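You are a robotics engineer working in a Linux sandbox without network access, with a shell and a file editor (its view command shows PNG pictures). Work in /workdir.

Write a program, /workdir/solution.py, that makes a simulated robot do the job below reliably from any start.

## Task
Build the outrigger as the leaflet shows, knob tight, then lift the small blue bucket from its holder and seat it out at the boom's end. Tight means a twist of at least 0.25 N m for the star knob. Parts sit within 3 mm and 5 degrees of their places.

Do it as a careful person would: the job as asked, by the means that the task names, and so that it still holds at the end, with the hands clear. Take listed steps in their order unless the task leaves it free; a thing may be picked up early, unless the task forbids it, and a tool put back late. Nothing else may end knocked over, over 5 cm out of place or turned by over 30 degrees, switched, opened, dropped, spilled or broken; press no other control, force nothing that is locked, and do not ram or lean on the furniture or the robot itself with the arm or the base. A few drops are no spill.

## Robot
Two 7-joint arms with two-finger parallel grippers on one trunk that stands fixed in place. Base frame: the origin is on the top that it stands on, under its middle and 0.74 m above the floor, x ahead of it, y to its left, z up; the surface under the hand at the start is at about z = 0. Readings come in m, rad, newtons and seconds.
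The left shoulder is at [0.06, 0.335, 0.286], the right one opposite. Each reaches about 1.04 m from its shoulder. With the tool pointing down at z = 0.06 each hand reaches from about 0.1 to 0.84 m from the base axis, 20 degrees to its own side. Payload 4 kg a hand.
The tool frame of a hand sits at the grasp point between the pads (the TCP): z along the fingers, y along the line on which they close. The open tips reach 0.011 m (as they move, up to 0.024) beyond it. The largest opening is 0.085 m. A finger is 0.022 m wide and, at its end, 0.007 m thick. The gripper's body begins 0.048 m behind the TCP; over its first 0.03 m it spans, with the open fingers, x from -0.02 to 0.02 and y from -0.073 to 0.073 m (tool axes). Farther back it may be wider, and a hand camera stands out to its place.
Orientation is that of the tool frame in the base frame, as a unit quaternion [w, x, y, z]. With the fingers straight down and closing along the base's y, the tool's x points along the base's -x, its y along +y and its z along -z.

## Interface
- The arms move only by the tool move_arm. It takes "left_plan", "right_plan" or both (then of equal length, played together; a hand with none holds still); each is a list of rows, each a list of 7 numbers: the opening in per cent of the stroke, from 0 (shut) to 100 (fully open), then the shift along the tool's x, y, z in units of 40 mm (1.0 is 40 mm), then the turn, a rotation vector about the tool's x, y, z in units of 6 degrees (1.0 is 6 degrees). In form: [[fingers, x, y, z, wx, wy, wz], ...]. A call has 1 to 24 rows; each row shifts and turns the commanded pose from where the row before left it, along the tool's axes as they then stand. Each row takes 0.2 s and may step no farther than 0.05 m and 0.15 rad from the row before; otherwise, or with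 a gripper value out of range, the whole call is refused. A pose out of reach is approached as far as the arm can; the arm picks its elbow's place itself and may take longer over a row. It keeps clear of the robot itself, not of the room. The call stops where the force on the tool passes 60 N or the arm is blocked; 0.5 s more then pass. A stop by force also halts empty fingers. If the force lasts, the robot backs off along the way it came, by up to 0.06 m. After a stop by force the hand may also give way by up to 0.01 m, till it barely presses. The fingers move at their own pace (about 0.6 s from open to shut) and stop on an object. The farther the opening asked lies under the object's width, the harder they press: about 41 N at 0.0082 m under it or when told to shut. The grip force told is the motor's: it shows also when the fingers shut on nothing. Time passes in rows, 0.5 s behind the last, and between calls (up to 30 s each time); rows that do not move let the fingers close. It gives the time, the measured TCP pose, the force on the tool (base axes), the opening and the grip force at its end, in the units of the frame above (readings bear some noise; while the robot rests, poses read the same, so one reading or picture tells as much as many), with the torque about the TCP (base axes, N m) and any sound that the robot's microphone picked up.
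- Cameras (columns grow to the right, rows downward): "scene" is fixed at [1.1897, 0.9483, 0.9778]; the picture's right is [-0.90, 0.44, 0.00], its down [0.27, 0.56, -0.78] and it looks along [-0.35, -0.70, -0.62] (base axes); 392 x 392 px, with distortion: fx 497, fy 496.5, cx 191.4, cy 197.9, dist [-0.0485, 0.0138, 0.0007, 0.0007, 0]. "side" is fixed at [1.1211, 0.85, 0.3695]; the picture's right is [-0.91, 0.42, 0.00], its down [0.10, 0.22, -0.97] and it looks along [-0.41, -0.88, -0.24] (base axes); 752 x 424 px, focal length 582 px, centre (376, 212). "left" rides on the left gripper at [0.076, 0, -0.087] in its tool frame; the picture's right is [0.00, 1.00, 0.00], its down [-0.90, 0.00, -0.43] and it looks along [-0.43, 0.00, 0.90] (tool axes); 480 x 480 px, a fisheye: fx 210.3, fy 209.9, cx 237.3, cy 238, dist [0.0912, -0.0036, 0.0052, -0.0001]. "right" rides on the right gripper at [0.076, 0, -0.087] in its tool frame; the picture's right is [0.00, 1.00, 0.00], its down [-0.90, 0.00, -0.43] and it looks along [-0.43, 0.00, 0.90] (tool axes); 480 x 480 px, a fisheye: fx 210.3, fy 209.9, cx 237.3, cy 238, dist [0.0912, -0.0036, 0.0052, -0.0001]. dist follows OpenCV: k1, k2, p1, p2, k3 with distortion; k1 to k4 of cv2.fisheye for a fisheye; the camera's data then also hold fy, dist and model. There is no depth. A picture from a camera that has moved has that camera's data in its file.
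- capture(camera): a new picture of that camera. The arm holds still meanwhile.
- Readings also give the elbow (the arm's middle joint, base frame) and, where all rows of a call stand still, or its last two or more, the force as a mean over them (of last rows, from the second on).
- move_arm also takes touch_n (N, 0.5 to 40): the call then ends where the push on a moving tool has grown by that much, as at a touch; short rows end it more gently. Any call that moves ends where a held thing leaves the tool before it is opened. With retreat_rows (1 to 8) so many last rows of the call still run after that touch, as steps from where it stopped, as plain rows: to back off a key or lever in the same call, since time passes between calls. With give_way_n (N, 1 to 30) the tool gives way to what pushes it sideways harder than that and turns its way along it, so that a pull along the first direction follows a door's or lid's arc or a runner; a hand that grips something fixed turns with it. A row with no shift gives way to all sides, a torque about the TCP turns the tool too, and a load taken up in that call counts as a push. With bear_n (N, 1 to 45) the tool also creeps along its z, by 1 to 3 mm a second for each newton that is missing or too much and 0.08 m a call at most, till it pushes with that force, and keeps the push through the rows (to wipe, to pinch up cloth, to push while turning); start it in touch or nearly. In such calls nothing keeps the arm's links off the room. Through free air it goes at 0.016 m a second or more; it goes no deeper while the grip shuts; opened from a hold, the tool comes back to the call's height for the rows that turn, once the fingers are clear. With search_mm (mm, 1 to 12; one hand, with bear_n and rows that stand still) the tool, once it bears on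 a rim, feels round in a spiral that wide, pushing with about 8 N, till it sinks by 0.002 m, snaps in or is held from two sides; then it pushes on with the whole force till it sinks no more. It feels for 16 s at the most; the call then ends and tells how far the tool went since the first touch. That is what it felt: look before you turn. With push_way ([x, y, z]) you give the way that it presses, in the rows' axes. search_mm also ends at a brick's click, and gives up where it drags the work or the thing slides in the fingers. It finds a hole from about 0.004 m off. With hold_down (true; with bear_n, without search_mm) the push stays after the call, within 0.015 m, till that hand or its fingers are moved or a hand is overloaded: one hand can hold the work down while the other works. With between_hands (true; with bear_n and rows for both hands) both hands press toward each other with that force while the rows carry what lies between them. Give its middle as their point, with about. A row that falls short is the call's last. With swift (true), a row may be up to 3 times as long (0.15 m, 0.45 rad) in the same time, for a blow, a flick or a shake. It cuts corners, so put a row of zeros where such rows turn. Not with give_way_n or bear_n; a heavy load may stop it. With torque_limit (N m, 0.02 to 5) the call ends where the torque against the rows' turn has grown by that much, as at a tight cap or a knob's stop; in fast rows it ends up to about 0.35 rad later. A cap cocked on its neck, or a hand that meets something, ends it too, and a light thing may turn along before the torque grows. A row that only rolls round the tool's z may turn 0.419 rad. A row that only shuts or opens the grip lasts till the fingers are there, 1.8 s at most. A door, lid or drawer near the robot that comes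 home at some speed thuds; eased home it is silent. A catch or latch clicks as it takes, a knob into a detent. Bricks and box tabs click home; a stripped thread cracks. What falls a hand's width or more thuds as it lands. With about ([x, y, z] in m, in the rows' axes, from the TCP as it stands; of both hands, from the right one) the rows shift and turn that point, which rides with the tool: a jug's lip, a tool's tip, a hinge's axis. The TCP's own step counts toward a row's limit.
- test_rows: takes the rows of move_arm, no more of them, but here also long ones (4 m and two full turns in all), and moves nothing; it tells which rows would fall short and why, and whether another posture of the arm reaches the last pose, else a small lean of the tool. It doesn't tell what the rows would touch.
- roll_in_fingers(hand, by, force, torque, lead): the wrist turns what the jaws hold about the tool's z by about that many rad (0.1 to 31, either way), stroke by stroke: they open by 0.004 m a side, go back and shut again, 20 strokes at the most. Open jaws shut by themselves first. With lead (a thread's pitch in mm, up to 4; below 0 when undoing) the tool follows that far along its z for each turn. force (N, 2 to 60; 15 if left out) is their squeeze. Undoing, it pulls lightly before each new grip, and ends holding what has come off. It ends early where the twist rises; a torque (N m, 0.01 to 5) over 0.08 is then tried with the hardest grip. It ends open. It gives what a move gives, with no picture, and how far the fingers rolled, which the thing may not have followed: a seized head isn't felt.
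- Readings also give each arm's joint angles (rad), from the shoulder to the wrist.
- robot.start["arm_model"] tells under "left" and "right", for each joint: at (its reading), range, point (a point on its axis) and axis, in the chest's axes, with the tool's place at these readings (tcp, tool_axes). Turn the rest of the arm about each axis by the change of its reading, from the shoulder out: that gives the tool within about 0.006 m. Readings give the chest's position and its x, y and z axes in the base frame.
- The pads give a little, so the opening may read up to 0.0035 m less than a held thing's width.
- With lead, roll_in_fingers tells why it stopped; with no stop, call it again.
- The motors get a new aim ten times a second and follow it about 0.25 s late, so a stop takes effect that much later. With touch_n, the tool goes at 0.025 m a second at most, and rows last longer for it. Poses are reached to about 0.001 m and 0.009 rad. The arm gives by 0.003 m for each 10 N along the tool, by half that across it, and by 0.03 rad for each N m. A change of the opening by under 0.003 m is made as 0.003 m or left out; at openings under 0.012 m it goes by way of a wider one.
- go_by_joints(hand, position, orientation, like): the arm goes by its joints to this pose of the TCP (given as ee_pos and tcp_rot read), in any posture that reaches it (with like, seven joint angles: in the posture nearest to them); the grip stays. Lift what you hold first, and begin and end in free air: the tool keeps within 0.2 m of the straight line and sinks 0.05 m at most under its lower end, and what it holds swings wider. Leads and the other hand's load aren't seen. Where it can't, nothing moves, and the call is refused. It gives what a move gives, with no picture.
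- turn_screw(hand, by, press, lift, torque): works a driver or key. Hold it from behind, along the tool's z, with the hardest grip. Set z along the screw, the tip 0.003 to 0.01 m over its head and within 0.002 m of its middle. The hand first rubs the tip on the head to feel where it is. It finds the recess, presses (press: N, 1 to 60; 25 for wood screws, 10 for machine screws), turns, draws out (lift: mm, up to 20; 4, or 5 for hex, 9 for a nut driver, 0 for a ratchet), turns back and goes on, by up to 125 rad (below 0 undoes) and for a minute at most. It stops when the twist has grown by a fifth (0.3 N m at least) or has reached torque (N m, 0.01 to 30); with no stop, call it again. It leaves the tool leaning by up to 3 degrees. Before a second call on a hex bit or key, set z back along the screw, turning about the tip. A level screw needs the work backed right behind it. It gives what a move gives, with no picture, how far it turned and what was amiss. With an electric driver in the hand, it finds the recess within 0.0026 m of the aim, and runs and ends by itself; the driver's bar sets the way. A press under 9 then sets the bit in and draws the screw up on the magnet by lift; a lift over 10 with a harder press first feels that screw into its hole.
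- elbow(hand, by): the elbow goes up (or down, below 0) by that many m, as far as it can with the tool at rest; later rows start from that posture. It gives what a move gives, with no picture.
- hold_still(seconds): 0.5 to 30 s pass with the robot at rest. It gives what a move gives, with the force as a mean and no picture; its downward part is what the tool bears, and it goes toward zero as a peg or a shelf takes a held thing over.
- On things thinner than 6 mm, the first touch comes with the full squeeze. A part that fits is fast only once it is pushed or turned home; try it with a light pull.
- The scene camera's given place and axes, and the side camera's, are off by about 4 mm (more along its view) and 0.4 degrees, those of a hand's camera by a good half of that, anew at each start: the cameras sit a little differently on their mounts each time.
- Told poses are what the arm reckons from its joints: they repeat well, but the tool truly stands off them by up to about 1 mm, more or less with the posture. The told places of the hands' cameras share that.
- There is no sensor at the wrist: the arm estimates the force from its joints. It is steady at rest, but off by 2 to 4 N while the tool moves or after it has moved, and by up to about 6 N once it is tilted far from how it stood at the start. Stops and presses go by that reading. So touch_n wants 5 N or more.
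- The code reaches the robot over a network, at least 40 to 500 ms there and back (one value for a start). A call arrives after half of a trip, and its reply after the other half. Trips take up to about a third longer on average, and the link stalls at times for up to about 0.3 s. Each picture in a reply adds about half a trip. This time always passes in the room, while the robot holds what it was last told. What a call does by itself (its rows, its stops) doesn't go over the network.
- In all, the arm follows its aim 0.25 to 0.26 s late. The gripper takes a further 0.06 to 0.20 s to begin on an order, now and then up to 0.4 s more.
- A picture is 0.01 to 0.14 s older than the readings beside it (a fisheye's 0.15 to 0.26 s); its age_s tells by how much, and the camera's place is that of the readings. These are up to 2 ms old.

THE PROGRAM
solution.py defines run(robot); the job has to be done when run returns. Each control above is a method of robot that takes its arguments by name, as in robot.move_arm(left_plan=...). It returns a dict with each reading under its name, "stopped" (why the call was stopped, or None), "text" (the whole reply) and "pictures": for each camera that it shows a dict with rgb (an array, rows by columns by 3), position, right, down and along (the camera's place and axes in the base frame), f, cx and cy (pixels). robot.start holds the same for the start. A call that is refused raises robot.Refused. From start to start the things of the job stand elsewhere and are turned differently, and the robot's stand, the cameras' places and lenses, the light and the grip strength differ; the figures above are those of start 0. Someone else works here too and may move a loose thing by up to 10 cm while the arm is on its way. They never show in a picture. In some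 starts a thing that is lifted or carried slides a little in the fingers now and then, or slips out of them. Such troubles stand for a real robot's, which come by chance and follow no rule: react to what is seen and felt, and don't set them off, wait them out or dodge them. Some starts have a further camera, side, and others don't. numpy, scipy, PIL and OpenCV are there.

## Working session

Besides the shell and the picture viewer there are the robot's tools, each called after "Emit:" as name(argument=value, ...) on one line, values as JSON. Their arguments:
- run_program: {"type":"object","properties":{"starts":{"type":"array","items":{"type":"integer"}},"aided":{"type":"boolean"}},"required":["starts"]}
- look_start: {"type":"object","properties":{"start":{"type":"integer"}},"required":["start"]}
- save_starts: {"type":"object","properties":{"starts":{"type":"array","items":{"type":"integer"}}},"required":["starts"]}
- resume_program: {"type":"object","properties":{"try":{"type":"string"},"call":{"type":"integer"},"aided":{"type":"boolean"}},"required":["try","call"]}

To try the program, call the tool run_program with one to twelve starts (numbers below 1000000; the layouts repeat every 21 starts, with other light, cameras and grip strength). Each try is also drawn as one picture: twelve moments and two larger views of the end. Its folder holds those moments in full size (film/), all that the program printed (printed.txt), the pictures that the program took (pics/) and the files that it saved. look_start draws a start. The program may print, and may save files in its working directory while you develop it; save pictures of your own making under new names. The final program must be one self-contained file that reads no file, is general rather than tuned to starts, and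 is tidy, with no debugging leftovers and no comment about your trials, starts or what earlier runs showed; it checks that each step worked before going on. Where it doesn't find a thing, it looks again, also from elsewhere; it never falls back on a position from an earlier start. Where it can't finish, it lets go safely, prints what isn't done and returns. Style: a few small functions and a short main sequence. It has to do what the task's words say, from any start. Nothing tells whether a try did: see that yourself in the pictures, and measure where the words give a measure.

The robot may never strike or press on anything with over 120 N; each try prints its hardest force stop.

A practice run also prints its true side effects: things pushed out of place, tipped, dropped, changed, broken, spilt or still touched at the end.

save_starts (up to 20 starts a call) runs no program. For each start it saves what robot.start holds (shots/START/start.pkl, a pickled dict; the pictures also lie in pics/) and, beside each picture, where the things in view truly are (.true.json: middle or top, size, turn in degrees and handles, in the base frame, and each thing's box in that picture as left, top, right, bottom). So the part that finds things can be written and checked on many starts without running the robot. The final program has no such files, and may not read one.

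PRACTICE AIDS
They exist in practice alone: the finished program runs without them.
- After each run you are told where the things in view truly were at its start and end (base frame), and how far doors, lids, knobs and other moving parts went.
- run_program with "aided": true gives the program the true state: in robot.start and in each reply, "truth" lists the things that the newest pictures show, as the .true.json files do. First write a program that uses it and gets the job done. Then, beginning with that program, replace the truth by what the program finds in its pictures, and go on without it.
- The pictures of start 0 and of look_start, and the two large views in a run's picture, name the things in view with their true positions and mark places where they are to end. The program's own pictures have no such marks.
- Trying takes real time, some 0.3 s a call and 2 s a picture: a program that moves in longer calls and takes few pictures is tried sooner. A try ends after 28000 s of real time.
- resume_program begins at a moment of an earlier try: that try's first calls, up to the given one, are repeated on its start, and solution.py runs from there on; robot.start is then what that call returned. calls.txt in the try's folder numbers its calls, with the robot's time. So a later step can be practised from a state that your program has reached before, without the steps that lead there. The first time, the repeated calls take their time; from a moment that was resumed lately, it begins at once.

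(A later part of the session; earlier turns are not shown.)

```bash
cd /workdir && ls -la . src && wc -l src/* && cat src/a_geom.py src/b_shapes.py
```

```text
.:
total 200
drwxr-xr-x 10 agent agent  4096 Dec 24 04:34 .
drwxr-xr-x 22 root  root   4096 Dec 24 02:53 ..
drwxr-xr-x  2 agent agent  4096 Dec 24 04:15 __pycache__
-rw-r--r--  1 agent agent   977 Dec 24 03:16 cam.py
-rw-r--r--  1 agent agent  1360 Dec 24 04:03 dev.py
-rw-r--r--  1 agent agent  3875 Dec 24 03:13 fitlib.py
-rw-r--r--  1 agent agent   656 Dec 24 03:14 grip0.npy
-rw-r--r--  1 agent agent   656 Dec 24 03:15 grip1.npy
-rw-r--r--  1 agent agent   608 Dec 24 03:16 grip2.npy
-rw-r--r--  1 agent agent  3968 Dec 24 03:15 gripX.npy
-rw-r--r--  1 agent agent  3968 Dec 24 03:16 gripX2.npy
-rw-r--r--  1 agent agent   176 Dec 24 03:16 he0_right.npy
-rw-r--r--  1 agent agent   168 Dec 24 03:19 ls_truth.py
-rw-r--r--  1 agent agent   689 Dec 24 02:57 mont.py
-rw-r--r--  1 agent agent 13639 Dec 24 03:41 mounts.pkl
drwxr-xr-x  3 agent agent  4096 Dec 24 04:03 old
drwxr-xr-x  2 agent agent  4096 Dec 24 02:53 pics
-rw-r--r--  1 agent agent  3524 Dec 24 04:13 plates.pkl
drwxr-xr-x 31 agent agent  4096 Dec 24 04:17 runs
drwxr-xr-x 42 agent agent  4096 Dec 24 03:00 shots
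-rw-r--r--  1 agent agent   998 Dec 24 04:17 solution.py
drwxr-xr-x  2 agent agent  4096 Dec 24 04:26 src
drwxr-xr-x  3 agent agent  4096 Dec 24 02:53 start0
-rw-r--r--  1 agent agent   828 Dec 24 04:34 sv.py
-rw-r--r--  1 agent agent   885 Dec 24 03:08 t1.py
-rw-r--r--  1 agent agent  1028 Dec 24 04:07 t10.py
-rw-r--r--  1 agent agent  1875 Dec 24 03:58 t11.py
-rw-r--r--  1 agent agent   646 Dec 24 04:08 t12.py
-rw-r--r--  1 agent agent   604 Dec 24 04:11 t13.py
-rw-r--r--  1 agent agent  1130 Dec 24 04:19 t14.py
-rw-r--r--  1 agent agent   572 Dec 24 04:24 t15.py
-rw-r--r--  1 agent agent  1906 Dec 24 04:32 t16.py
-rw-r--r--  1 agent agent   652 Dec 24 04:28 t17.py
-rw-r--r--  1 agent agent  1070 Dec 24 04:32 t18.py
-rw-r--r--  1 agent agent  1473 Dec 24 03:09 t2.py
-rw-r--r--  1 agent agent   543 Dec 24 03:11 t3.py
-rw-r--r--  1 agent agent  2380 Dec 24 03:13 t4.py
-rw-r--r--  1 agent agent  1483 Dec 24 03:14 t5.py
-rw-r--r--  1 agent agent  3202 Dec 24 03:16 t6.py
-rw-r--r--  1 agent agent  1642 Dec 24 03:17 t7.py
-rw-r--r--  1 agent agent   519 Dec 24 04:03 t8.py
-rw-r--r--  1 agent agent   721 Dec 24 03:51 t9.py
-rw-r--r--  1 agent agent   315 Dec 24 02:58 truth.py
drwxr-xr-x  2 agent agent  4096 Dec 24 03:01 v
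-rw-r--r--  1 agent agent  4494 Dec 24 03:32 xarm.py
-rw-r--r--  1 agent agent  2216 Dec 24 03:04 xlib.py

src:
total 76
drwxr-xr-x  2 agent agent 4096 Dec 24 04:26 .
drwxr-xr-x 10 agent agent 4096 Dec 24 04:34 ..
-rw-r--r--  1 agent agent 1660 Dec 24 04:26 a_geom.py
-rw-r--r--  1 agent agent 8325 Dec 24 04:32 b_shapes.py
-rw-r--r--  1 agent agent 6927 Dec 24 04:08 c_view.py
-rw-r--r--  1 agent agent 5802 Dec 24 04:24 d_find.py
-rw-r--r--  1 agent agent 6324 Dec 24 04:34 e_arm.py
-rw-r--r--  1 agent agent 7867 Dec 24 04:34 f_plan.py
-rw-r--r--  1 agent agent 6160 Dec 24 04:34 g_bench.py
-rw-r--r--  1 agent agent 9633 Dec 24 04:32 h_job.py
   68 src/a_geom.py
  146 src/b_shapes.py
  126 src/c_view.py
  112 src/d_find.py
  118 src/e_arm.py
  141 src/f_plan.py
  102 src/g_bench.py
  214 src/h_job.py
 1027 total
import collections
import contextlib
import copy
import functools
import itertools

import cv2
import numpy as np
from scipy.spatial.transform import Rotation

UP = np.array([0.0, 0.0, 1.0])
inv = np.linalg.inv


class Trouble(Exception):
    """A step did not go as it should."""


# ---------------------------------------------------------------- poses

def frame(x=0.0, y=0.0, z=0.0, yaw=0.0, pitch=0.0, roll=0.0):
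    """A 4x4 pose from a place (m) and turns about z, y and x (degrees)."""
    pose = np.eye(4)
    pose[:3, :3] = Rotation.from_euler("ZYX", [yaw, pitch, roll], degrees=True).as_matrix()
    pose[:3, 3] = x, y, z
    return pose


def nudge(step):
    """A 4x4 pose from a shift and a rotation vector."""
    pose = np.eye(4)
    pose[:3, :3] = Rotation.from_rotvec(step[3:]).as_matrix()
    pose[:3, 3] = step[:3]
    return pose


def difference(a, b):
    """The shift and rotation vector that lead from pose a to pose b, in a's axes."""
    step = inv(a) @ b
    return np.r_[step[:3, 3], Rotation.from_matrix(step[:3, :3]).as_rotvec()]


def apply(pose, points):
    """The points moved by a pose, or by each of a stack of poses."""
    return points @ np.swapaxes(pose[..., :3, :3], -1, -2) + (pose[:, None, :3, 3] if pose.ndim > 2 else pose[:3, 3])


def raised(pose, height):
    return frame(z=height) @ pose


def length(vectors):
    return np.linalg.norm(vectors, axis=-1)


def unit(vectors):
    return vectors / (length(vectors)[..., None] + 1e-12)


def apart(a, b):
    return length(a[..., :3, 3] - b[..., :3, 3])


def turns(count):
    return [frame(yaw=360 * k / count) for k in range(count)]


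DOWN = frame(roll=180)
# ---------------------------------------------------------------- shapes

def polygon(corners, z, step=0.003):
    """Points all round a polygon at height z."""
    corners = np.array(corners, float)[:, :2]
    sides = [np.linspace(a, b, max(1, round(length(b - a) / step)), endpoint=False)
             for a, b in zip(corners, np.roll(corners, -1, 0)) if length(b - a) > 1e-6]
    return np.insert(np.vstack(sides), 2, z, axis=1)


def circle(x, y, radius, z, count=24):
    angle = np.arange(count) * 2 * np.pi / count
    return np.c_[x + radius * np.cos(angle), y + radius * np.sin(angle), np.full(count, z)]


def block(x, y, long, wide, foot, top, radius=0.0):
    """An upright box with rounded corners: its middle, the half sizes of its core, and the radius."""
    return np.array([x, y, (foot + top) / 2, long / 2 - radius, wide / 2 - radius, (top - foot) / 2, radius])


def post(x, y, radius, foot, top):
    return block(x, y, 2 * radius, 2 * radius, foot, top, radius)


def rims(solid, margin=0.0, step=0.003):
    """Points round the top and round the foot of a block."""
    x, y, z, a, b, c, radius = solid
    arcs = [circle(x + u * a, y + v * b, radius + margin, 0)[np.arange(6 * k, 6 * k + 7) % 24]
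            for k, (u, v) in enumerate([(1, 1), (-1, 1), (-1, -1), (1, -1)])]
    return polygon(np.vstack(arcs), z + c, step), polygon(np.vstack(arcs), z - c, step)


def gaps(points, solids):
    """How far points (their last axis but one runs over the solids) lie from blocks."""
    x, y, z = np.moveaxis(np.maximum(abs(points - solids[:, :3]) - solids[:, 3:6], 0), -1, 0)
    return np.hypot(np.maximum(np.hypot(x, y) - solids[:, 6], 0), z)


def segments(loop):
    return np.stack([loop, np.roll(loop, -1, 0)], 1)


def silhouette(top, bottom, eye):
    """The outline of a solid with these two rims, as short segments."""
    facing = (np.cross(bottom - top, np.roll(top, -1, 0) - top) * (eye - top)).sum(1) > 0
    above, below = eye[2] > top[0, 2], eye[2] < bottom[0, 2]
    lines = [segments(top)[facing != above][:, ::1 if above else -1],
             segments(bottom)[facing != below][:, ::-1 if below else 1]]
    for k in np.flatnonzero(facing != np.roll(facing, 1)):
        side = segments(np.linspace(top[k], bottom[k], int(length(top[k] - bottom[k]) / 0.003) + 2))[:-1]
        lines.append(side if facing[k] else side[:, ::-1])
    return np.vstack(lines)


class Shape:
    """A rigid thing: the blocks that it fills, and the edges that show in pictures.

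    Each edge is a flat loop or a pair of rims, with a tint: the mix of red, green and blue that is
    larger inside it than outside (all zero: any change of colour counts)."""

    def __init__(self, solids, edges=()):
        self.solids, self.edges = np.array(solids), edges
        self.hulls = [np.vstack(rims(solid, step=0.012)) for solid in solids]
        self.skin = np.unique(np.vstack(self.hulls).round(3), axis=0)
        self.radius = length(self.skin[:, :2]).max()

    def outline(self, eye):
        lines = [silhouette(*edge, eye) if isinstance(edge, tuple) else segments(edge)[:len(edge) * (eye[2] > edge[0, 2])]
                 for edge, _ in self.edges]
        return np.vstack(lines), np.repeat([tint for _, tint in self.edges], [len(line) for line in lines], 0)


ANY, DARK, PALE = (0, 0, 0), (-0.7, -0.5, -0.3), (0, 0.4, 0.9)
RED, YELLOW, BLUE = (1.2, -1.2, 0), (0.5, 0.5, -1), (-0.8, 0, 0.8)
PLATE, LABEL = block(0, 0, 0.219, 0.083, 0, 0.012), block(0.02, -0.0305, 0.07, 0.0155, 0, 0.012)
RISER, BOOM = block(0, 0, 0.19, 0.036, 0, 0.032), block(0, 0, 0.31, 0.034, 0, 0.012)
STRIP, SLEEVE = block(0, 0, 0.2, 0.05, 0, 0.01), post(0, 0, 0.0079, 0, 0.058)
CROSS = [block(0, 0, 0.17, 0.024, 0, 0.014, 0.008), block(0, 0, 0.024, 0.17, 0, 0.014, 0.008), post(0, 0, 0.0275, 0, 0.014)]
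PINS = circle(0, 0, 0.0742, 0.014, 4)
HANDLE = apply(frame(z=0.12, roll=25), circle(0, 0, 1, 0, 120)[:61] * (0.086, -0.094, 0))


def make_shapes():
    """The things on the table, each with its origin in the middle of its underside."""
    lobes = circle(0, 0, 0.0173 + 0.0029 * abs(np.cos(np.arange(48) * np.pi / 8)) ** 3, 0.017, 48)
    arm = np.array([(24.7, -12, 0), (77, -12, 0), (82.7, -9.7, 0), (85, -4, 0), (85, 4, 0), (82.7, 9.7, 0), (77, 12, 0),
                    (24.7, 12, 0), (19.5, 19.5, 0)]) / 1000
    cross = np.vstack([apply(turn, arm) for turn in turns(4)])
    sheet = apply(frame(y=-0.0965, roll=60), polygon([(-0.21, 0), (0.21, 0), (0.21, 0.304), (-0.21, 0.304)], 0, 0.01))
    return {
        "plate": Shape([PLATE, post(-0.045, 0, 0.004, 0, 0.079), post(0.045, 0, 0.004, 0, 0.0595)],
                       [(rims(PLATE)[0], PALE), (rims(LABEL)[0], YELLOW)]),
        "riser": Shape([RISER], [(rims(RISER), DARK)] + [(circle(x, 0, 0.0045, 0.032), DARK) for x in (-0.045, 0.045)]),
        "boom": Shape([BOOM, block(0.135, 0, 0.016, 0.016, 0.012, 0.025)],
                      [(rims(BOOM)[0], ANY)] + [(circle(x, 0, 0.0045, 0.012), DARK) for x in (-0.115, -0.025)]),
        "knob": Shape([post(0, 0, 0.02, 0, 0.018)],
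                      [((lobes, lobes - 0.012 * UP), RED), (circle(0, 0, 0.004, 0.018), DARK)]),
        "cross": Shape(CROSS + [post(x, y, 0.003, 0.014, 0.048) for x, y, _ in PINS],
                       [((polygon(cross, 0.014), polygon(cross, 0)), RED), (rims(block(0, 0, 0.0166, 0.0166, 0, 0.014))[0], DARK)]),
        "sleeve": Shape([SLEEVE], [(rims(SLEEVE), DARK), (circle(0, 0, 0.0036, 0.058), DARK)]),
        "bucket": Shape([post(0, 0, 0.064, 0, 0.05), post(0, 0, 0.071, 0.05, 0.095), post(0, 0, 0.08, 0.095, 0.136)]
                        + [post(x, y, 0.007, z - 0.006, z + 0.006) for x, y, z in HANDLE[::6]],
                        [((circle(0, 0, 0.079, 0.135, 96), circle(0, 0, 0.079, 0.131, 96)), BLUE)]),
        "holder": Shape([block(0, 0, 0.17, 0.17, 0, 0.014), post(0, 0, 0.07, 0, 0.059)]
                        + [post(x, y, 0.008, 0, 0.059) for radius in (0.078, 0.093) for x, y, _ in circle(0, 0, radius, 0, 8)[1::2]]),
        "strip": Shape([STRIP, block(0, 0, 0.16, 0.008, 0, 0.026)], [(rims(STRIP)[0], PALE)]),
        "leaflet": Shape([block(0, z / 3.5, 0.42, 0.193 - z / 1.75, z, z + 0.0265) for z in np.arange(10) * 0.0265], [(sheet, PALE)]),
        "lying sleeve": Shape([block(0, 0, 0.058, 0.0158, 0, 0.0158)]),
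    }


SHAPES = make_shapes()

# Straight edges of the open gripper's outline in its own camera (tool frame, mm; one half).
JAW_EDGES = np.array([
    [11.0, -47.34, 7.73, 11.0, -41.44, 7.41], [8.67, -42.6, 11.21, -8.23, -42.6, 11.37],
    [-11.0, -42.6, 6.38, -11.0, -42.6, -21.16], [6.86, -55.95, -22.36, 6.96, -55.79, -2.42],
    [12.31, -69.54, -69.72, 12.02, -73.42, -41.86], [16.68, -30.34, -47.59, 16.6, -20.63, -58.92],
    [17.21, -28.14, -68.35, 17.19, -37.51, -57.35], [-11.43, -58.44, -64.63, -11.37, -61.61, -39.83],
    [10.5, -12.24, -48.26, 10.26, -6.99, -48.22], [8.05, -37.36, -73.95, 8.19, -31.24, -65.58]]) / 1000
CAMERA_MOUNT = frame(0.0757, 0, -0.0867, pitch=-25.48) @ frame(yaw=90)


class Jaws:
    def outline(self, eye):
        half = np.vstack([segments(np.linspace(edge[3:], edge[:3], 9))[:-1] for edge in JAW_EDGES])
        lines = np.vstack([half, half[:, ::-1] * (1, -1, 1)])
        return lines, np.tile(DARK, (len(lines), 1))


def tip_reach(width):
    """How far the finger tips stand out beyond the TCP at this opening."""
    return np.sqrt(0.057 ** 2 - (width / 2 - 0.0056) ** 2) - 0.0325


@functools.cache
def gripper_pieces(width):
    """Points on the edges of the gripper's convex pieces at this opening, in the tool frame."""
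    y, z = width / 2, tip_reach(width)
    sections = [(0.011, [(y, z), (y + 0.007, z), (y + 0.0135, z - 0.014), (y + 0.0135, z - 0.04), (y, z - 0.038)]),
                (0.0175, [(y, z - 0.049), (y + 0.006, z - 0.043), (y + 0.014, z - 0.049), (0.02, -0.085), (0.005, -0.085)]),
                (0.0125, [(y + 0.008, z - 0.04), (y + 0.035, z - 0.042), (0.064 + y / 4, -0.075), (0.03, -0.1)]),
                (0.02, [(0, -0.06), (0.016, -0.06), (0.045, -0.08), (0.045, -0.1), (0, -0.1)]),
                (0.011, [(0, -0.048), (0.0125, -0.048), (0.0125, -0.08), (0, -0.08)])]
    return [np.vstack([np.roll(polygon(corners, x, 0.009), 1, 1) for x in (-half, 0, half)]) * (1, side, 1)
            for half, corners in sections for side in (-1, 1)]
```

```bash
cd /workdir && cat src/c_view.py src/d_find.py
```

```text
# ---------------------------------------------------------------- pictures

# Colours as logarithms of green, red / green and blue / green, each less that of the table top.
TONES = [("table", 0, 0, 0), ("table", -0.55, 0.02, -0.02), ("table", 0.1, -0.08, 0.1), ("floor", 0, -0.17, 0.03),
         ("dark", -0.4, -0.25, 0.27), ("dark", -1.2, -0.1, 0.13), ("pale", 0.4, -0.25, 0.27), ("pale", 0.8, -0.22, 0.2),
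         ("red", -0.7, 0.8, 0.18), ("red", -0.2, 0.4, 0.2), ("orange", 0.1, 0.38, -0.33), ("orange", -0.5, 0.5, -0.4),
         ("blue", 0, -0.8, 0.57), ("yellow", 0.55, -0.1, -0.55), ("wood", 0.52, -0.1, 0)]


def table_tone(tones):
    """The table top's tone: the reddest of the browns that are common in a picture."""
    browns = tones[(abs(tones - (4.5, 0.26, -0.3)) < (1.0, 0.17, 0.22)).all(1)]
    if len(browns) < 100:
        return np.array([4.5, 0.27, -0.3])
    tone = np.median(browns[browns[:, 1] >= np.percentile(browns[:, 1], 85)], 0)
    for _ in range(6):
        tone = np.average(browns, 0, np.exp(-length((browns - tone) / (0.6, 0.04, 0.06)) ** 2))
    return tone


def sample(image, pixels, how=cv2.INTER_LINEAR):
    return cv2.remap(image, (pixels if pixels.ndim > 2 else pixels[None]).astype(np.float32), None, how)


class View:
    """A picture with the pose of its camera and a mask of what is not hidden in it."""

    def __init__(self, picture, pose=None):
        self.picture, self.pose, self.labels = picture, pose, None
        self.rgb = cv2.GaussianBlur(picture["rgb"].astype(np.float32), (0, 0), 0.6)
        if pose is None:
            self.pose = np.eye(4)
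            self.pose[:3] = np.array([picture[key] for key in ("right", "down", "along", "position")]).T
        rows, columns = np.indices(self.rgb.shape[:2])
        lens = 258 if picture.get("model") == "fisheye" else np.inf
        self.clear = np.float32(np.hypot(columns - picture["cx"], rows - picture["cy"]) < lens)

    def pixels(self, points):
        picture = self.picture
        x, y, z = np.moveaxis(apply(inv(self.pose), points), -1, 0)
        off = np.hypot(x, y) + 1e-9
        angle = np.arctan2(off, z)
        k = picture.get("dist", np.zeros(4))
        if picture.get("model") == "fisheye":
            radius = angle * np.polyval([*k[::-1], 1], np.minimum(angle, 1.5) ** 2)
        else:
            slope = np.tan(np.minimum(angle, 0.9))
            radius = slope * np.polyval([k[1], k[0], 1], slope ** 2)
        return np.stack([picture["f"] * x / off * radius + picture["cx"] - 0.5,
                         picture.get("fy", picture["f"]) * y / off * radius + picture["cy"] - 0.5], -1)

    def behind(self, hulls):
        """A copy in which convex bodies, given by points on their edges, are masked."""
        view = copy.copy(self)
        view.clear = self.clear.copy()
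        for points in hulls:
            hull = cv2.convexHull(self.pixels(points).round().astype(np.int32))
            cv2.fillConvexPoly(view.clear, hull, 0)
            cv2.polylines(view.clear, [hull], True, 0, 2)
        return view

    def shows(self, colours):
        """An image that is 1 where the picture has one of these colours and -1 elsewhere."""
        if self.labels is None:
            red, green, blue = np.moveaxis(np.log(self.rgb + 2), -1, 0)
            tones = np.dstack([green, red - green, blue - green])
            tones -= table_tone(tones[self.clear > 0][::7])
            self.labels = np.argmin([((tones - np.float32(tone[1:])) ** 2) @ np.float32([0.09, 1, 1]) for tone in TONES], 0)
        return np.float32([1 if tone[0] in colours else -1 for tone in TONES])[self.labels]


def edge_offsets(view, where, outward, tint, reach):
    """How many pixels outward of each point the picture's edge lies, and how clear it is (0 to 1)."""
    steps = np.arange(-reach - 1, reach + 1.1, 0.25)
    line = where[:, None] + steps[:, None] * outward[:, None]
    across = outward[:, None, ::-1] * (1, -1)
    colours = sum(sample(view.rgb, line + k * across, cv2.INTER_CUBIC) for k in (-1, 0, 1)) / 3
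    change = colours[:, :-4] - colours[:, 4:]
    strength = np.where(tint.any(1)[:, None], (change * tint[:, None]).sum(2), length(change))
    before, here, after = strength[:, :-2], strength[:, 1:-1], strength[:, 2:]
    peaks = np.where((here >= before) & (here > after), here, 0)
    best = np.arange(len(where)), np.argmax(np.minimum(peaks, 60) * np.exp(-(steps[3:-3] / reach) ** 2), 1)
    fine = 0.125 * (before - after)[best] / np.minimum((before - 2 * here + after)[best], -1e-3)
    return steps[3:-3][best[1]] + fine.clip(-0.25, 0.25), ((peaks[best] - 3) / 12).clip(0, 1)


def edge_rows(view, shape, pose, reach):
    """A row for each bit of a shape's outline in view: its offset, its clarity, its slopes by the pose."""
    lines, tint = shape.outline(apply(inv(pose), view.pose[:3, 3]))
    ends = view.pixels(apply(pose, lines))
    shown = sample(view.clear, ends.mean(1))[0] > 0.99
    if not shown.any():
        return np.zeros((0, 8))
    lines, tint, ends = lines[shown], tint[shown], ends[shown]
    where, outward = ends.mean(1), unit(ends[:, 1] - ends[:, 0])[:, ::-1] * (-1, 1)
    moved = [view.pixels(apply(pose @ nudge(1e-5 * axis), lines)).mean(1) for axis in np.eye(6)]
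    return np.column_stack([*edge_offsets(view, where, outward, tint, reach), ((moved - where) * outward).sum(2).T / 1e-5])


def fit(views, shape, pose, spread, reaches=(6, 4, 2.5, 1.5)):
    """Lays a shape's edges on those of pictures, from a pose known to within spread (m, rad).

    Gives the pose and the share of the outline in view that was found there."""
    step, spread = np.zeros(6), np.array(spread, float)
    for reach in reaches:
        rows = np.vstack([edge_rows(view, shape, pose @ nudge(step), reach) for view in views])
        if len(rows) < 15:
            return pose, 0.0
        offset, clarity, slopes, change = rows[:, 0], rows[:, 1], rows[:, 2:], np.zeros(6)
        for tolerance in np.array([1, 0.5, 0.3, 0.2, 0.2]) * reach:
            weight = 4 * clarity / (1 + ((offset - slopes @ change) / tolerance) ** 2)
            change = np.linalg.solve(slopes.T @ (slopes * weight[:, None]) + np.diag(spread ** -2),
                                     slopes.T @ (weight * offset) - step / spread ** 2)
        step += change
    return pose @ nudge(step), np.mean((clarity > 0.1) & (abs(offset - slopes @ change) < 0.7))


def best_fit(views, shape, guesses, spread, **how):
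    return max((fit(views, shape, guess, spread, **how) for guess in guesses), key=lambda found: found[1])


def camera_mount(picture):
    """Where a hand's camera truly sits in the tool frame, from the open jaws in its picture."""
    guesses = [inv(CAMERA_MOUNT @ frame(z=z)) for z in (-0.004, 0, 0.004)]
    tool, share = best_fit([View(picture, np.eye(4))], Jaws(), guesses, [0.003] * 6, reaches=(9, 6, 4, 2.5, 1.5))
    return inv(tool) if share > 0.5 else CAMERA_MOUNT
# ---------------------------------------------------------------- finding things

CELL = 0.004
LYING = frame(-0.029, 0, 0.0079, pitch=90)
FLAT = (0.004, 0.004, 0.0003, 0.001, 0.001, 0.05)
# How things look from afar: their colours, the heights at which to slice them, the turns (degrees) to try.
LOOKS = {"plate": ("pale yellow", [0.0119], range(0, 180, 5)),
         "leaflet": ("pale", [0.001], range(0, 360, 4)),
         "bucket": ("blue", [0.1, 0.135], [0]),
         "strip": ("wood", [0.0099], range(0, 180, 5)),
         "cross": ("orange red", [0.01], range(0, 90, 6)),
         "knob": ("red", [0.012], [0]),
         "boom": ("pale dark", [0.01], range(0, 180, 3)),
         "riser": ("dark", [0.01, 0.028], range(0, 180, 5)),
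         "sleeve": ("dark", [0.015, 0.03, 0.05], [0]),
         "lying sleeve": ("dark", [0.008], range(0, 180, 12))}


class Thing:
    def __init__(self, name, pose, shape=None):
        self.name, self.pose, self.shape, self.seated = name, pose, shape or SHAPES[name], False

    def hulls(self):
        return [apply(self.pose, hull) for hull in self.shape.hulls]

    def lies(self):
        return abs(self.pose[2, 2]) < 0.5

    def covers(self, point, margin=0.0):
        """Whether a point lies over or under the thing."""
        local = apply(inv(self.pose), point)
        return gaps(np.c_[np.tile(local[:2], (len(self.shape.solids), 1)), self.shape.solids[:, 2]], self.shape.solids).min() <= margin

    def refit(self, views, spread=None, guesses=(np.eye(4),), **how):
        """Corrects the pose by the nearest pictures; gives the share of the outline that was found."""
        if spread is None:
            spread = (0.0003, 0.004, 0.004, 0.05, 0.001, 0.001) if self.lies() else FLAT
        nearest = sorted(views, key=lambda view: apart(view.pose, self.pose))[:3]
        self.pose, share = best_fit(nearest, self.shape, [self.pose @ guess for guess in guesses], spread, **how)
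        return share


def grid(centre, span):
    steps = CELL * np.arange(-round(span / CELL), round(span / CELL) + 1)
    return np.stack(np.meshgrid(centre[0] + steps, centre[1] + steps, [0.0], indexing="ij"), -1)[:, :, 0]


def evidence(views, points, colours):
    """From 1 to -1: whether the pictures show these colours at the points. Near pictures count more."""
    total, weights = 0, 1e4
    for view in views:
        pixels = view.pixels(points)
        weight = sample(view.clear, pixels) * (view.picture["f"] / length(points - view.pose[:3, 3])) ** 2
        total, weights = total + weight * sample(view.shows(colours), pixels), weights + weight
    return np.float32(total / weights)


@functools.cache
def stencil(shape, z, yaw):
    """Weights that are positive inside a slice of a shape and negative just round it."""
    cells = apply(frame(z=z, yaw=-yaw), grid((0, 0), shape.radius + 0.02))
    gap = gaps(cells[:, :, None], shape.solids).min(2)
    inside, around = gap == 0, (gap > 0.004) & (gap < 0.016)
    return np.float32(inside / inside.sum() - around / around.sum()) / 2


def likely_places(views, name, centre, span, count=8):
    """The poses on the table where a thing's colours fit best, each with a score up to 1."""
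    colours, heights, yaws = LOOKS[name]
    cells = grid(centre, span)
    layers = [evidence(views, cells + z * UP, colours) for z in heights]
    scores = np.array([np.mean([cv2.filter2D(layer, -1, stencil(SHAPES[name], z, yaw), borderType=cv2.BORDER_CONSTANT)
                                for z, layer in zip(heights, layers)], 0) for yaw in yaws])
    best, places = scores.max(0), []
    for _ in range(count):
        cell = np.unravel_index(best.argmax(), best.shape)
        places.append((frame(*cells[cell], yaws[scores[:, cell[0], cell[1]].argmax()]), best[cell]))
        best[length(cells - cells[cell]) < max(0.018, SHAPES[name].radius / 5)] = -1
    return places


def recognise(views, look, pose, known):
    """The thing that shows at a likely place, standing on whatever is there, and how well it fits."""
    thing = Thing(look.split()[-1], pose @ LYING if look == "lying sleeve" else pose)
    if look == "leaflet":
        return thing, thing.refit(views, (0.02, 0.02, 0.0003, 0.001, 0.001, 0.1), turns(2), reaches=(16, 10, 6, 3, 2))
    floors = [other.shape.solids[0, 5] * 2 for other in known if other.name in ("plate", "strip") and other.covers(pose[:3, 3])]
    thing.pose = raised(thing.pose, 0.014 if look == "bucket" else max(floors, default=0))
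    return thing, thing.refit(views, guesses={"plate": turns(2), "boom": turns(2), "knob": turns(18)[:3]}.get(look, turns(1)))


def find(views, name, centre, span, known, count=1):
    """Up to count things of one kind round a centre, apart from those that are known."""
    found = []
    for look in [look for look in LOOKS if look.endswith(name)]:
        for pose, score in likely_places(views, look, centre, span, 4 + 2 * count if name != "leaflet" else 16):
            thing, share = recognise(views, look, pose, known)
            found += [(score * share, thing)] * int(score * share > (0.16 if name in ("leaflet", "bucket") else 0.3))
    things = []
    for _, thing in sorted(found, key=lambda pair: -pair[0]):
        middle = apply(thing.pose, thing.shape.solids[0, :3])
        if not any(gaps(apply(inv(other.pose), middle), other.shape.solids).min() < 0.004
                   for other in known + things if other.name not in ("plate", "strip")):
            things.append(thing)
    return things[:count]


def turn_to_mark(views, thing, colours, mark, count):
    """Turns a thing about its axis, in count steps, to where the pictures show its mark."""
    poses = thing.pose @ np.array(turns(count))
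    scores = evidence(views, apply(poses, mark), colours).mean(1)
    thing.pose = poses[scores.argmax()]
```

```bash
cd /workdir && cat src/e_arm.py src/f_plan.py
```

```text
# ---------------------------------------------------------------- arms

UPPER, FORE, HAND, REACH, STROKE = 0.421, 0.314, 0.3095, 0.722, 0.085
ROW = np.r_[[0.04] * 3, [np.radians(6)] * 3]


def stepped(waypoints, to_pose, pace=1.0):
    """Poses a row apart that lead through waypoints, starting and ending gently."""
    fine = np.vstack([np.linspace(a, b, 12) for a, b in zip(waypoints, waypoints[1:])])
    poses = [to_pose(point) for point in fine]
    steps = np.array([difference(a, b) for a, b in zip(poses, poses[1:])])
    way = np.r_[0, np.cumsum(np.maximum(length(steps[:, :3]) / 0.035, length(steps[:, 3:]) / 0.11) / pace + 1e-9)]
    speeds = np.minimum(np.arange(1, np.ceil(way[-1]) + 3), 3)
    marks = np.cumsum(np.minimum(speeds, speeds[::-1]))
    return [to_pose(np.array([np.interp(mark, way, column) for column in fine.T])) for mark in marks * way[-1] / marks[-1]]


class Arm:
    """One arm: its readings, the pose that it was last told (aim), and what it holds."""

    def __init__(self, robot, side):
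        self.robot, self.side, self.opening, self.load = robot, side, 100, None
        model = robot.start["arm_model"][side]
        self.shoulder = np.array([*model["point"][0][:2], robot.start["chest position"][2]])
        self.winding = -np.sign(np.dot(model["axis"][6], model["tool_axes"][2]))
        self.mount = camera_mount(robot.start["pictures"][side])
        self.read(robot.start)

    def read(self, reply):
        self.tool = self.aim = frame(*reply[self.side + "_ee_pos"])
        self.tool[:3, :3] = Rotation.from_quat(np.roll(reply[self.side + "_tcp_rot"], -1)).as_matrix()
        self.width, self.elbow, self.joints = (reply[f"{self.side}_{key}"] for key in ("gripper_width", "elbow", "joint angles"))
        self.stopped = reply["stopped"] or ""

    def play(self, poses, **how):
        """Moves through poses and comes to rest, unless the robot stops on the way."""
        poses = poses + [poses[-1]] * 3
        for part in np.array_split(poses, -(-len(poses) // 24)):
            rows = [[self.opening, *(difference(a, b) / ROW).tolist()] for a, b in zip([self.aim, *part], part)]
            self.read(self.robot.move_arm(**{self.side + "_plan": rows}, **how))
            miss = difference(self.tool, part[-1])
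            if self.stopped:
                return
            if length(miss[:3]) > 0.008 or length(miss[3:]) > 0.03:
                raise Trouble(f"the {self.side} arm fell short")
            if length(miss[:3]) < 0.001 and length(miss[3:]) < 0.0045:
                self.aim = part[-1]

    def slide(self, target, pace=0.4, **how):
        """Moves straight to a pose."""
        start = self.aim
        self.play(stepped([np.zeros(6), difference(start, target)], lambda step: start @ nudge(step), pace), **how)

    def grip(self, opening):
        self.opening = opening
        self.play([self.aim])

    def posture(self, pose):
        """A pose as the wrist's bearing and distance from the shoulder, the height, and the tool's twist and lean."""
        x, y, _ = pose[:3, 3] - HAND * pose[:3, 2] - self.shoulder
        bearing = np.degrees(np.arctan2(y, x))
        angles = Rotation.from_matrix((frame(yaw=-bearing) @ pose @ DOWN)[:3, :3]).as_euler("ZYX", degrees=True)
        return np.array([bearing, np.hypot(x, y), pose[2, 3], *angles])

    def posture_now(self):
        posture = self.posture(self.aim)
        posture[3] += 360 * round((self.winding * np.degrees(self.joints[6]) - posture[3]) / 360)
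        return posture

    def pose(self, posture):
        bearing, radius, z, twist, pitch, roll = posture
        pose = frame(*self.shoulder, bearing) @ frame(radius, 0, 0, twist, pitch, roll) @ DOWN @ frame(z=HAND)
        pose[2, 3] = z
        return pose

    def above(self, pose, rise):
        """The pose raised, with the wrist drawn in as far as that needs."""
        posture = self.posture(raised(pose, rise))
        height = self.links(pose)[2][2] + rise - self.shoulder[2]
        posture[1] = min(posture[1], np.sqrt(max((REACH - 0.001) ** 2 - height ** 2, 0)))
        return self.pose(posture)

    def links(self, pose):
        """Shoulder, raised elbow and wrist for a pose of the tool."""
        wrist = pose[:3, 3] - HAND * pose[:3, 2]
        span, way = length(wrist - self.shoulder), unit(wrist - self.shoulder)
        along = min((span ** 2 + UPPER ** 2 - FORE ** 2) / (2 * span), UPPER)
        return self.shoulder, self.shoulder + along * way + np.sqrt(UPPER ** 2 - along ** 2) * unit(UP - way * way[2]), wrist

    def reaches(self, pose):
        shoulder, elbow, wrist = self.links(pose)
        bend = unit(wrist - elbow) @ pose[:3, 2]
        return 0.28 < length(wrist - shoulder) < REACH and length((wrist - shoulder)[:2]) > 0.2 and bend > -0.35

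    def strain(self, pose):
        """How awkward a pose is for the arm: stretched, folded, twisted, leaning or with a straight wrist."""
        bearing, _, _, twist, _, _ = self.posture(pose)
        if not self.reaches(pose) or max(abs(twist), abs(bearing)) > 150:
            return np.inf
        shoulder, elbow, wrist = self.links(pose)
        span, bend = length(wrist - shoulder), np.cross(unit(wrist - elbow), pose[:3, 2]) @ unit(np.cross(UP, wrist - shoulder))
        return 40 * max(span - 0.69, 0.35 - span, 0) + (twist / 150) ** 4 + 2 * (1 + pose[2, 2]) + 8 * max(0.3 - bend, 0)

    def bulk(self, pose):
        """Balls (x, y, z, radius) that fill the arm's links, the hand's body and its camera."""
        shoulder, elbow, wrist = self.links(pose)
        links = np.vstack([np.linspace(shoulder, elbow, 8)[3:], np.linspace(elbow, wrist, 6)[1:]])
        hand = apply(pose, np.array([(0, 0, -z) for z in (0.125, 0.155, 0.185, 0.22, 0.26)] + [(0.072, 0, -0.1)]))
        return np.c_[np.vstack([links, hand]), [0.065] * 10 + [0.044] * 5 + [0.033]]

    def raise_elbow(self):
        if self.elbow[2] < self.links(self.tool)[1][2] - 0.03:
            self.read(self.robot.elbow(hand=self.side, by=0.25))

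    def look(self, picture=None):
        """What the hand's camera sees past the gripper."""
        picture = picture or self.robot.capture(camera=self.side)["pictures"][self.side]
        return View(picture, self.tool @ self.mount).behind([apply(self.tool, piece) for piece in gripper_pieces(self.width)])
# ---------------------------------------------------------------- keeping clear

class Obstacles:
    def __init__(self, things):
        self.solids = np.vstack([thing.shape.solids for thing in things])
        self.frames = inv(np.array([thing.pose for thing in things for _ in thing.shape.solids]))

    def distances(self, points):
        return gaps(np.swapaxes(apply(self.frames, points), 0, 1), self.solids).min(1)

    def clearance(self, arm, pose, points):
        """The least gap round the arm at this pose, and round points that ride with its tool."""
        balls = arm.bulk(pose)
        return min((self.distances(balls[:, :3]) - balls[:, 3]).min(), self.distances(apply(pose, points)).min())


def finger_points(width):
    return np.vstack(gripper_pieces(width))


def arm_as_thing(arm):
    balls = np.vstack([arm.bulk(arm.tool), [*arm.tool[:3, 3] - 0.04 * arm.tool[:3, 2], 0.07]])
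    return Thing("arm", np.eye(4), Shape([post(x, y, r, z - r, z + r) for x, y, z, r in balls]))


def route(arm, target, obstacles, lowest=0.0):
    """The lowest way up, across and down to a pose that keeps the arm and its load clear of things.

    Where no plain sweep will do, it takes a detour, which may start and end in a tight place."""
    points = finger_points(max(arm.width, arm.opening * STROKE / 100))
    if arm.load:
        points = np.vstack([points, apply(arm.held, arm.load.shape.skin)])
    ends, start, goal = (arm.aim, target), arm.posture_now(), arm.posture(target)
    rooms = [min(0.02, max(obstacles.clearance(arm, end, points) - 0.003, -1e-6)) for end in ends]

    def passes(pose, tight):
        need = min([0.02] + [room + length((pose - end)[:2, 3]) / 10 for room, end in zip(rooms, ends) if tight])
        return arm.reaches(pose) and apply(pose, points)[:, 2].min() > 0.045 and obstacles.clearance(arm, pose, points) > need

    for detour, height in itertools.product((False, True), (0, 0.08, 0.11, 0.14, 0.17, 0.21, 0.26, 0.29, 0.32, 0.36, 0.41, 0.46)):
        first, last = (arm.posture(arm.above(end, max(0, max(height, lowest) - end[2, 3]))) for end in ends)
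        first[3] = start[3]
        if all(obstacles.clearance(arm, pose, points) > room
               for leg, room in zip(([start, first], [last, goal]), rooms) for pose in stepped(leg, arm.pose)):
            for share, radius in itertools.product((0.5, 0.25, 0.75), (0.55, 0.48, 0.62, 0.41, 0.33)) if detour else [(0.5, None)]:
                via = first + share * (last - first)
                via[1] = radius or via[1]
                if all(passes(pose, detour) for pose in stepped([first, via, last], arm.pose)[1:]):
                    return stepped([start, first, via, last, goal], arm.pose, 0.4 if detour else 0.7 if arm.load else 1.0)
    raise Trouble(f"there is no clear way for the {arm.side} arm")


def separation(a, b):
    return (length(a[:, None, :3] - b[:, :3]) - a[:, 3:] - b[:, 3]).min()


def make_way(arm, swept, obstacles):
    """Takes an idle arm out of the space that the other one is about to sweep."""
    if separation(arm.bulk(arm.tool), swept) > 0.1 and arm.tool[2, 3] > 0.28:
        return
    rests = [arm.pose((bearing, 0.3, 0.34, 0, 0, 0)) for bearing in range(-100, 101, 20)]
    for rest in sorted(rests, key=lambda pose: -separation(arm.bulk(pose), swept)):
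        if separation(arm.bulk(rest), swept) > 0.03 and obstacles.clearance(arm, rest, finger_points(STROKE)) > 0.03:
            with contextlib.suppress(Trouble):
                return arm.play(route(arm, rest, obstacles, 0.32))
    raise Trouble(f"the {arm.side} arm is in the way")


# ---------------------------------------------------------------- choosing a grasp

WIDTHS = {"riser": 0.036, "boom": 0.034, "knob": 0.04, "cross": 0.024, "sleeve": 0.0158, "bucket": 0.0087}
SYMMETRY = {"riser": 2, "boom": 1, "knob": 36, "cross": 4, "sleeve": 36, "bucket": 1}
# Where the finger tips go on each part (the camera is on the side of x), and how little that is liked.
HOLDS = {"riser": [(frame(x, 0, 0.007), 15 * abs(x)) for x in (0, -0.025, 0.025, -0.05, 0.05)],
         "boom": [(frame(x, 0, 0.0015, yaw), 15 * abs(x + 0.025) + (yaw == 0) / 2)
                  for x in (-0.07, -0.05, -0.03, -0.01, 0.01, 0.03) for yaw in (180, 0)],
         "knob": [(frame(z=0.004), 0)],
         "cross": [(frame(0.045, 0, 0.003, yaw), (yaw == 0) * 1.5) for yaw in (180, 0)],
         "sleeve": [(frame(z=0.038), 0)],
         "bucket": [(frame(yaw=turn) @ frame(0, 0.072, 0.107, roll=-8.5) @ frame(yaw=yaw), abs(turn) / 200)
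                    for turn in range(-60, 61, 20) for yaw in (0, 180)]}
Plan = collections.namedtuple("Plan", "cost arm thing pick place grasp")


def open_width(name):
    return WIDTHS[name] + (0.034 if name == "bucket" else 0.018)


def grasp_at(hold, width, lean=0, roll=0):
    """The tool's pose when its lowest finger tip is level with a hold, leaning away from its camera."""
    pose = frame(pitch=-lean, roll=roll) @ DOWN @ frame(z=-0.015)
    return hold @ raised(pose, -apply(pose, finger_points(width))[:, 2].min())


def grasps(thing):
    """The ways to hold a part: the tool's pose in the part's frame, and a cost."""
    width = WIDTHS[thing.name]
    if thing.lies():
        return [(inv(LYING) @ grasp_at(frame(0.014, 0, 0.0012, 180), width, lean), 0) for lean in (0, 35, 45, 55)]
    rolls = (0, -3, 3, -5, 5, -7, 7, -9, 9) if thing.name in ("riser", "boom") else (0,)
    return [(grasp_at(hold, width, lean, roll), cost + abs(roll) / 2.5 + abs(lean) / 40)
            for hold, cost in HOLDS[thing.name] for lean in (0, 10, 20, 30, 40, 50, -15) for roll in rolls]


def lift_for(thing):
    """How far a part has to go straight up to be free of what it stands on."""
    return 0.06 if thing.pose[2, 3] > 0.009 else 0.02


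def best_pose(arm, options, rise, points, obstacles):
    """Of (cost, pose) options, cheapest first, the best one where the hand has room to come and go."""
    best = np.inf, None
    for cost, pose in options:
        if cost < best[0] and obstacles.clearance(arm, pose, points) > 0.0005 and (arm.bulk(pose) @ (0, 0, 1, -1)).min() > 0:
            room = min(obstacles.clearance(arm, raised(pose, z), points) for z in (0.008, 0.03, rise))
            if room > 0.003:
                best = min(best, (cost + 120 * max(0.016 - room, 0), pose), key=lambda option: option[0])
    return best


def plan_move(arms, thing, seats, entry, obstacles):
    """The arm and the grasp that best take a part to one of its (pose, cost) seats, or None."""
    def in_reach(arm, poses, rise):
        costs = [(cost + max(arm.strain(pose), arm.strain(raised(pose, rise))), pose) for pose, cost in poses]
        return sorted((option for option in costs if option[0] < np.inf), key=lambda option: option[0])

    aspects = [np.eye(4), inv(LYING) @ frame(yaw=180) @ LYING] if thing.lies() else turns(SYMMETRY[thing.name])
    lift, points, options, best = lift_for(thing), finger_points(open_width(thing.name)), [], None
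    for arm, (grasp, cost) in itertools.product(arms, grasps(thing)):
        picks = in_reach(arm, [(thing.pose @ aspect @ grasp, cost) for aspect in aspects], lift)
        places = picks and in_reach(arm, [(seat @ grasp, cost) for seat, cost in seats], entry)
        if places:
            options.append((picks[0][0] + places[0][0], arm, grasp, picks, places))
    for least, arm, grasp, picks, places in sorted(options, key=lambda option: option[0]):
        if best and least >= best.cost - 0.9:
            break
        pick_cost, pick = best_pose(arm, picks, max(lift, 0.05), points, obstacles)
        place_cost, place = best_pose(arm, places if pick is not None else [], entry + 0.03, points, obstacles)
        if pick_cost + place_cost < (best.cost if best else np.inf):
            best = Plan(pick_cost + place_cost, arm, thing, pick, place, grasp)
    return best
```

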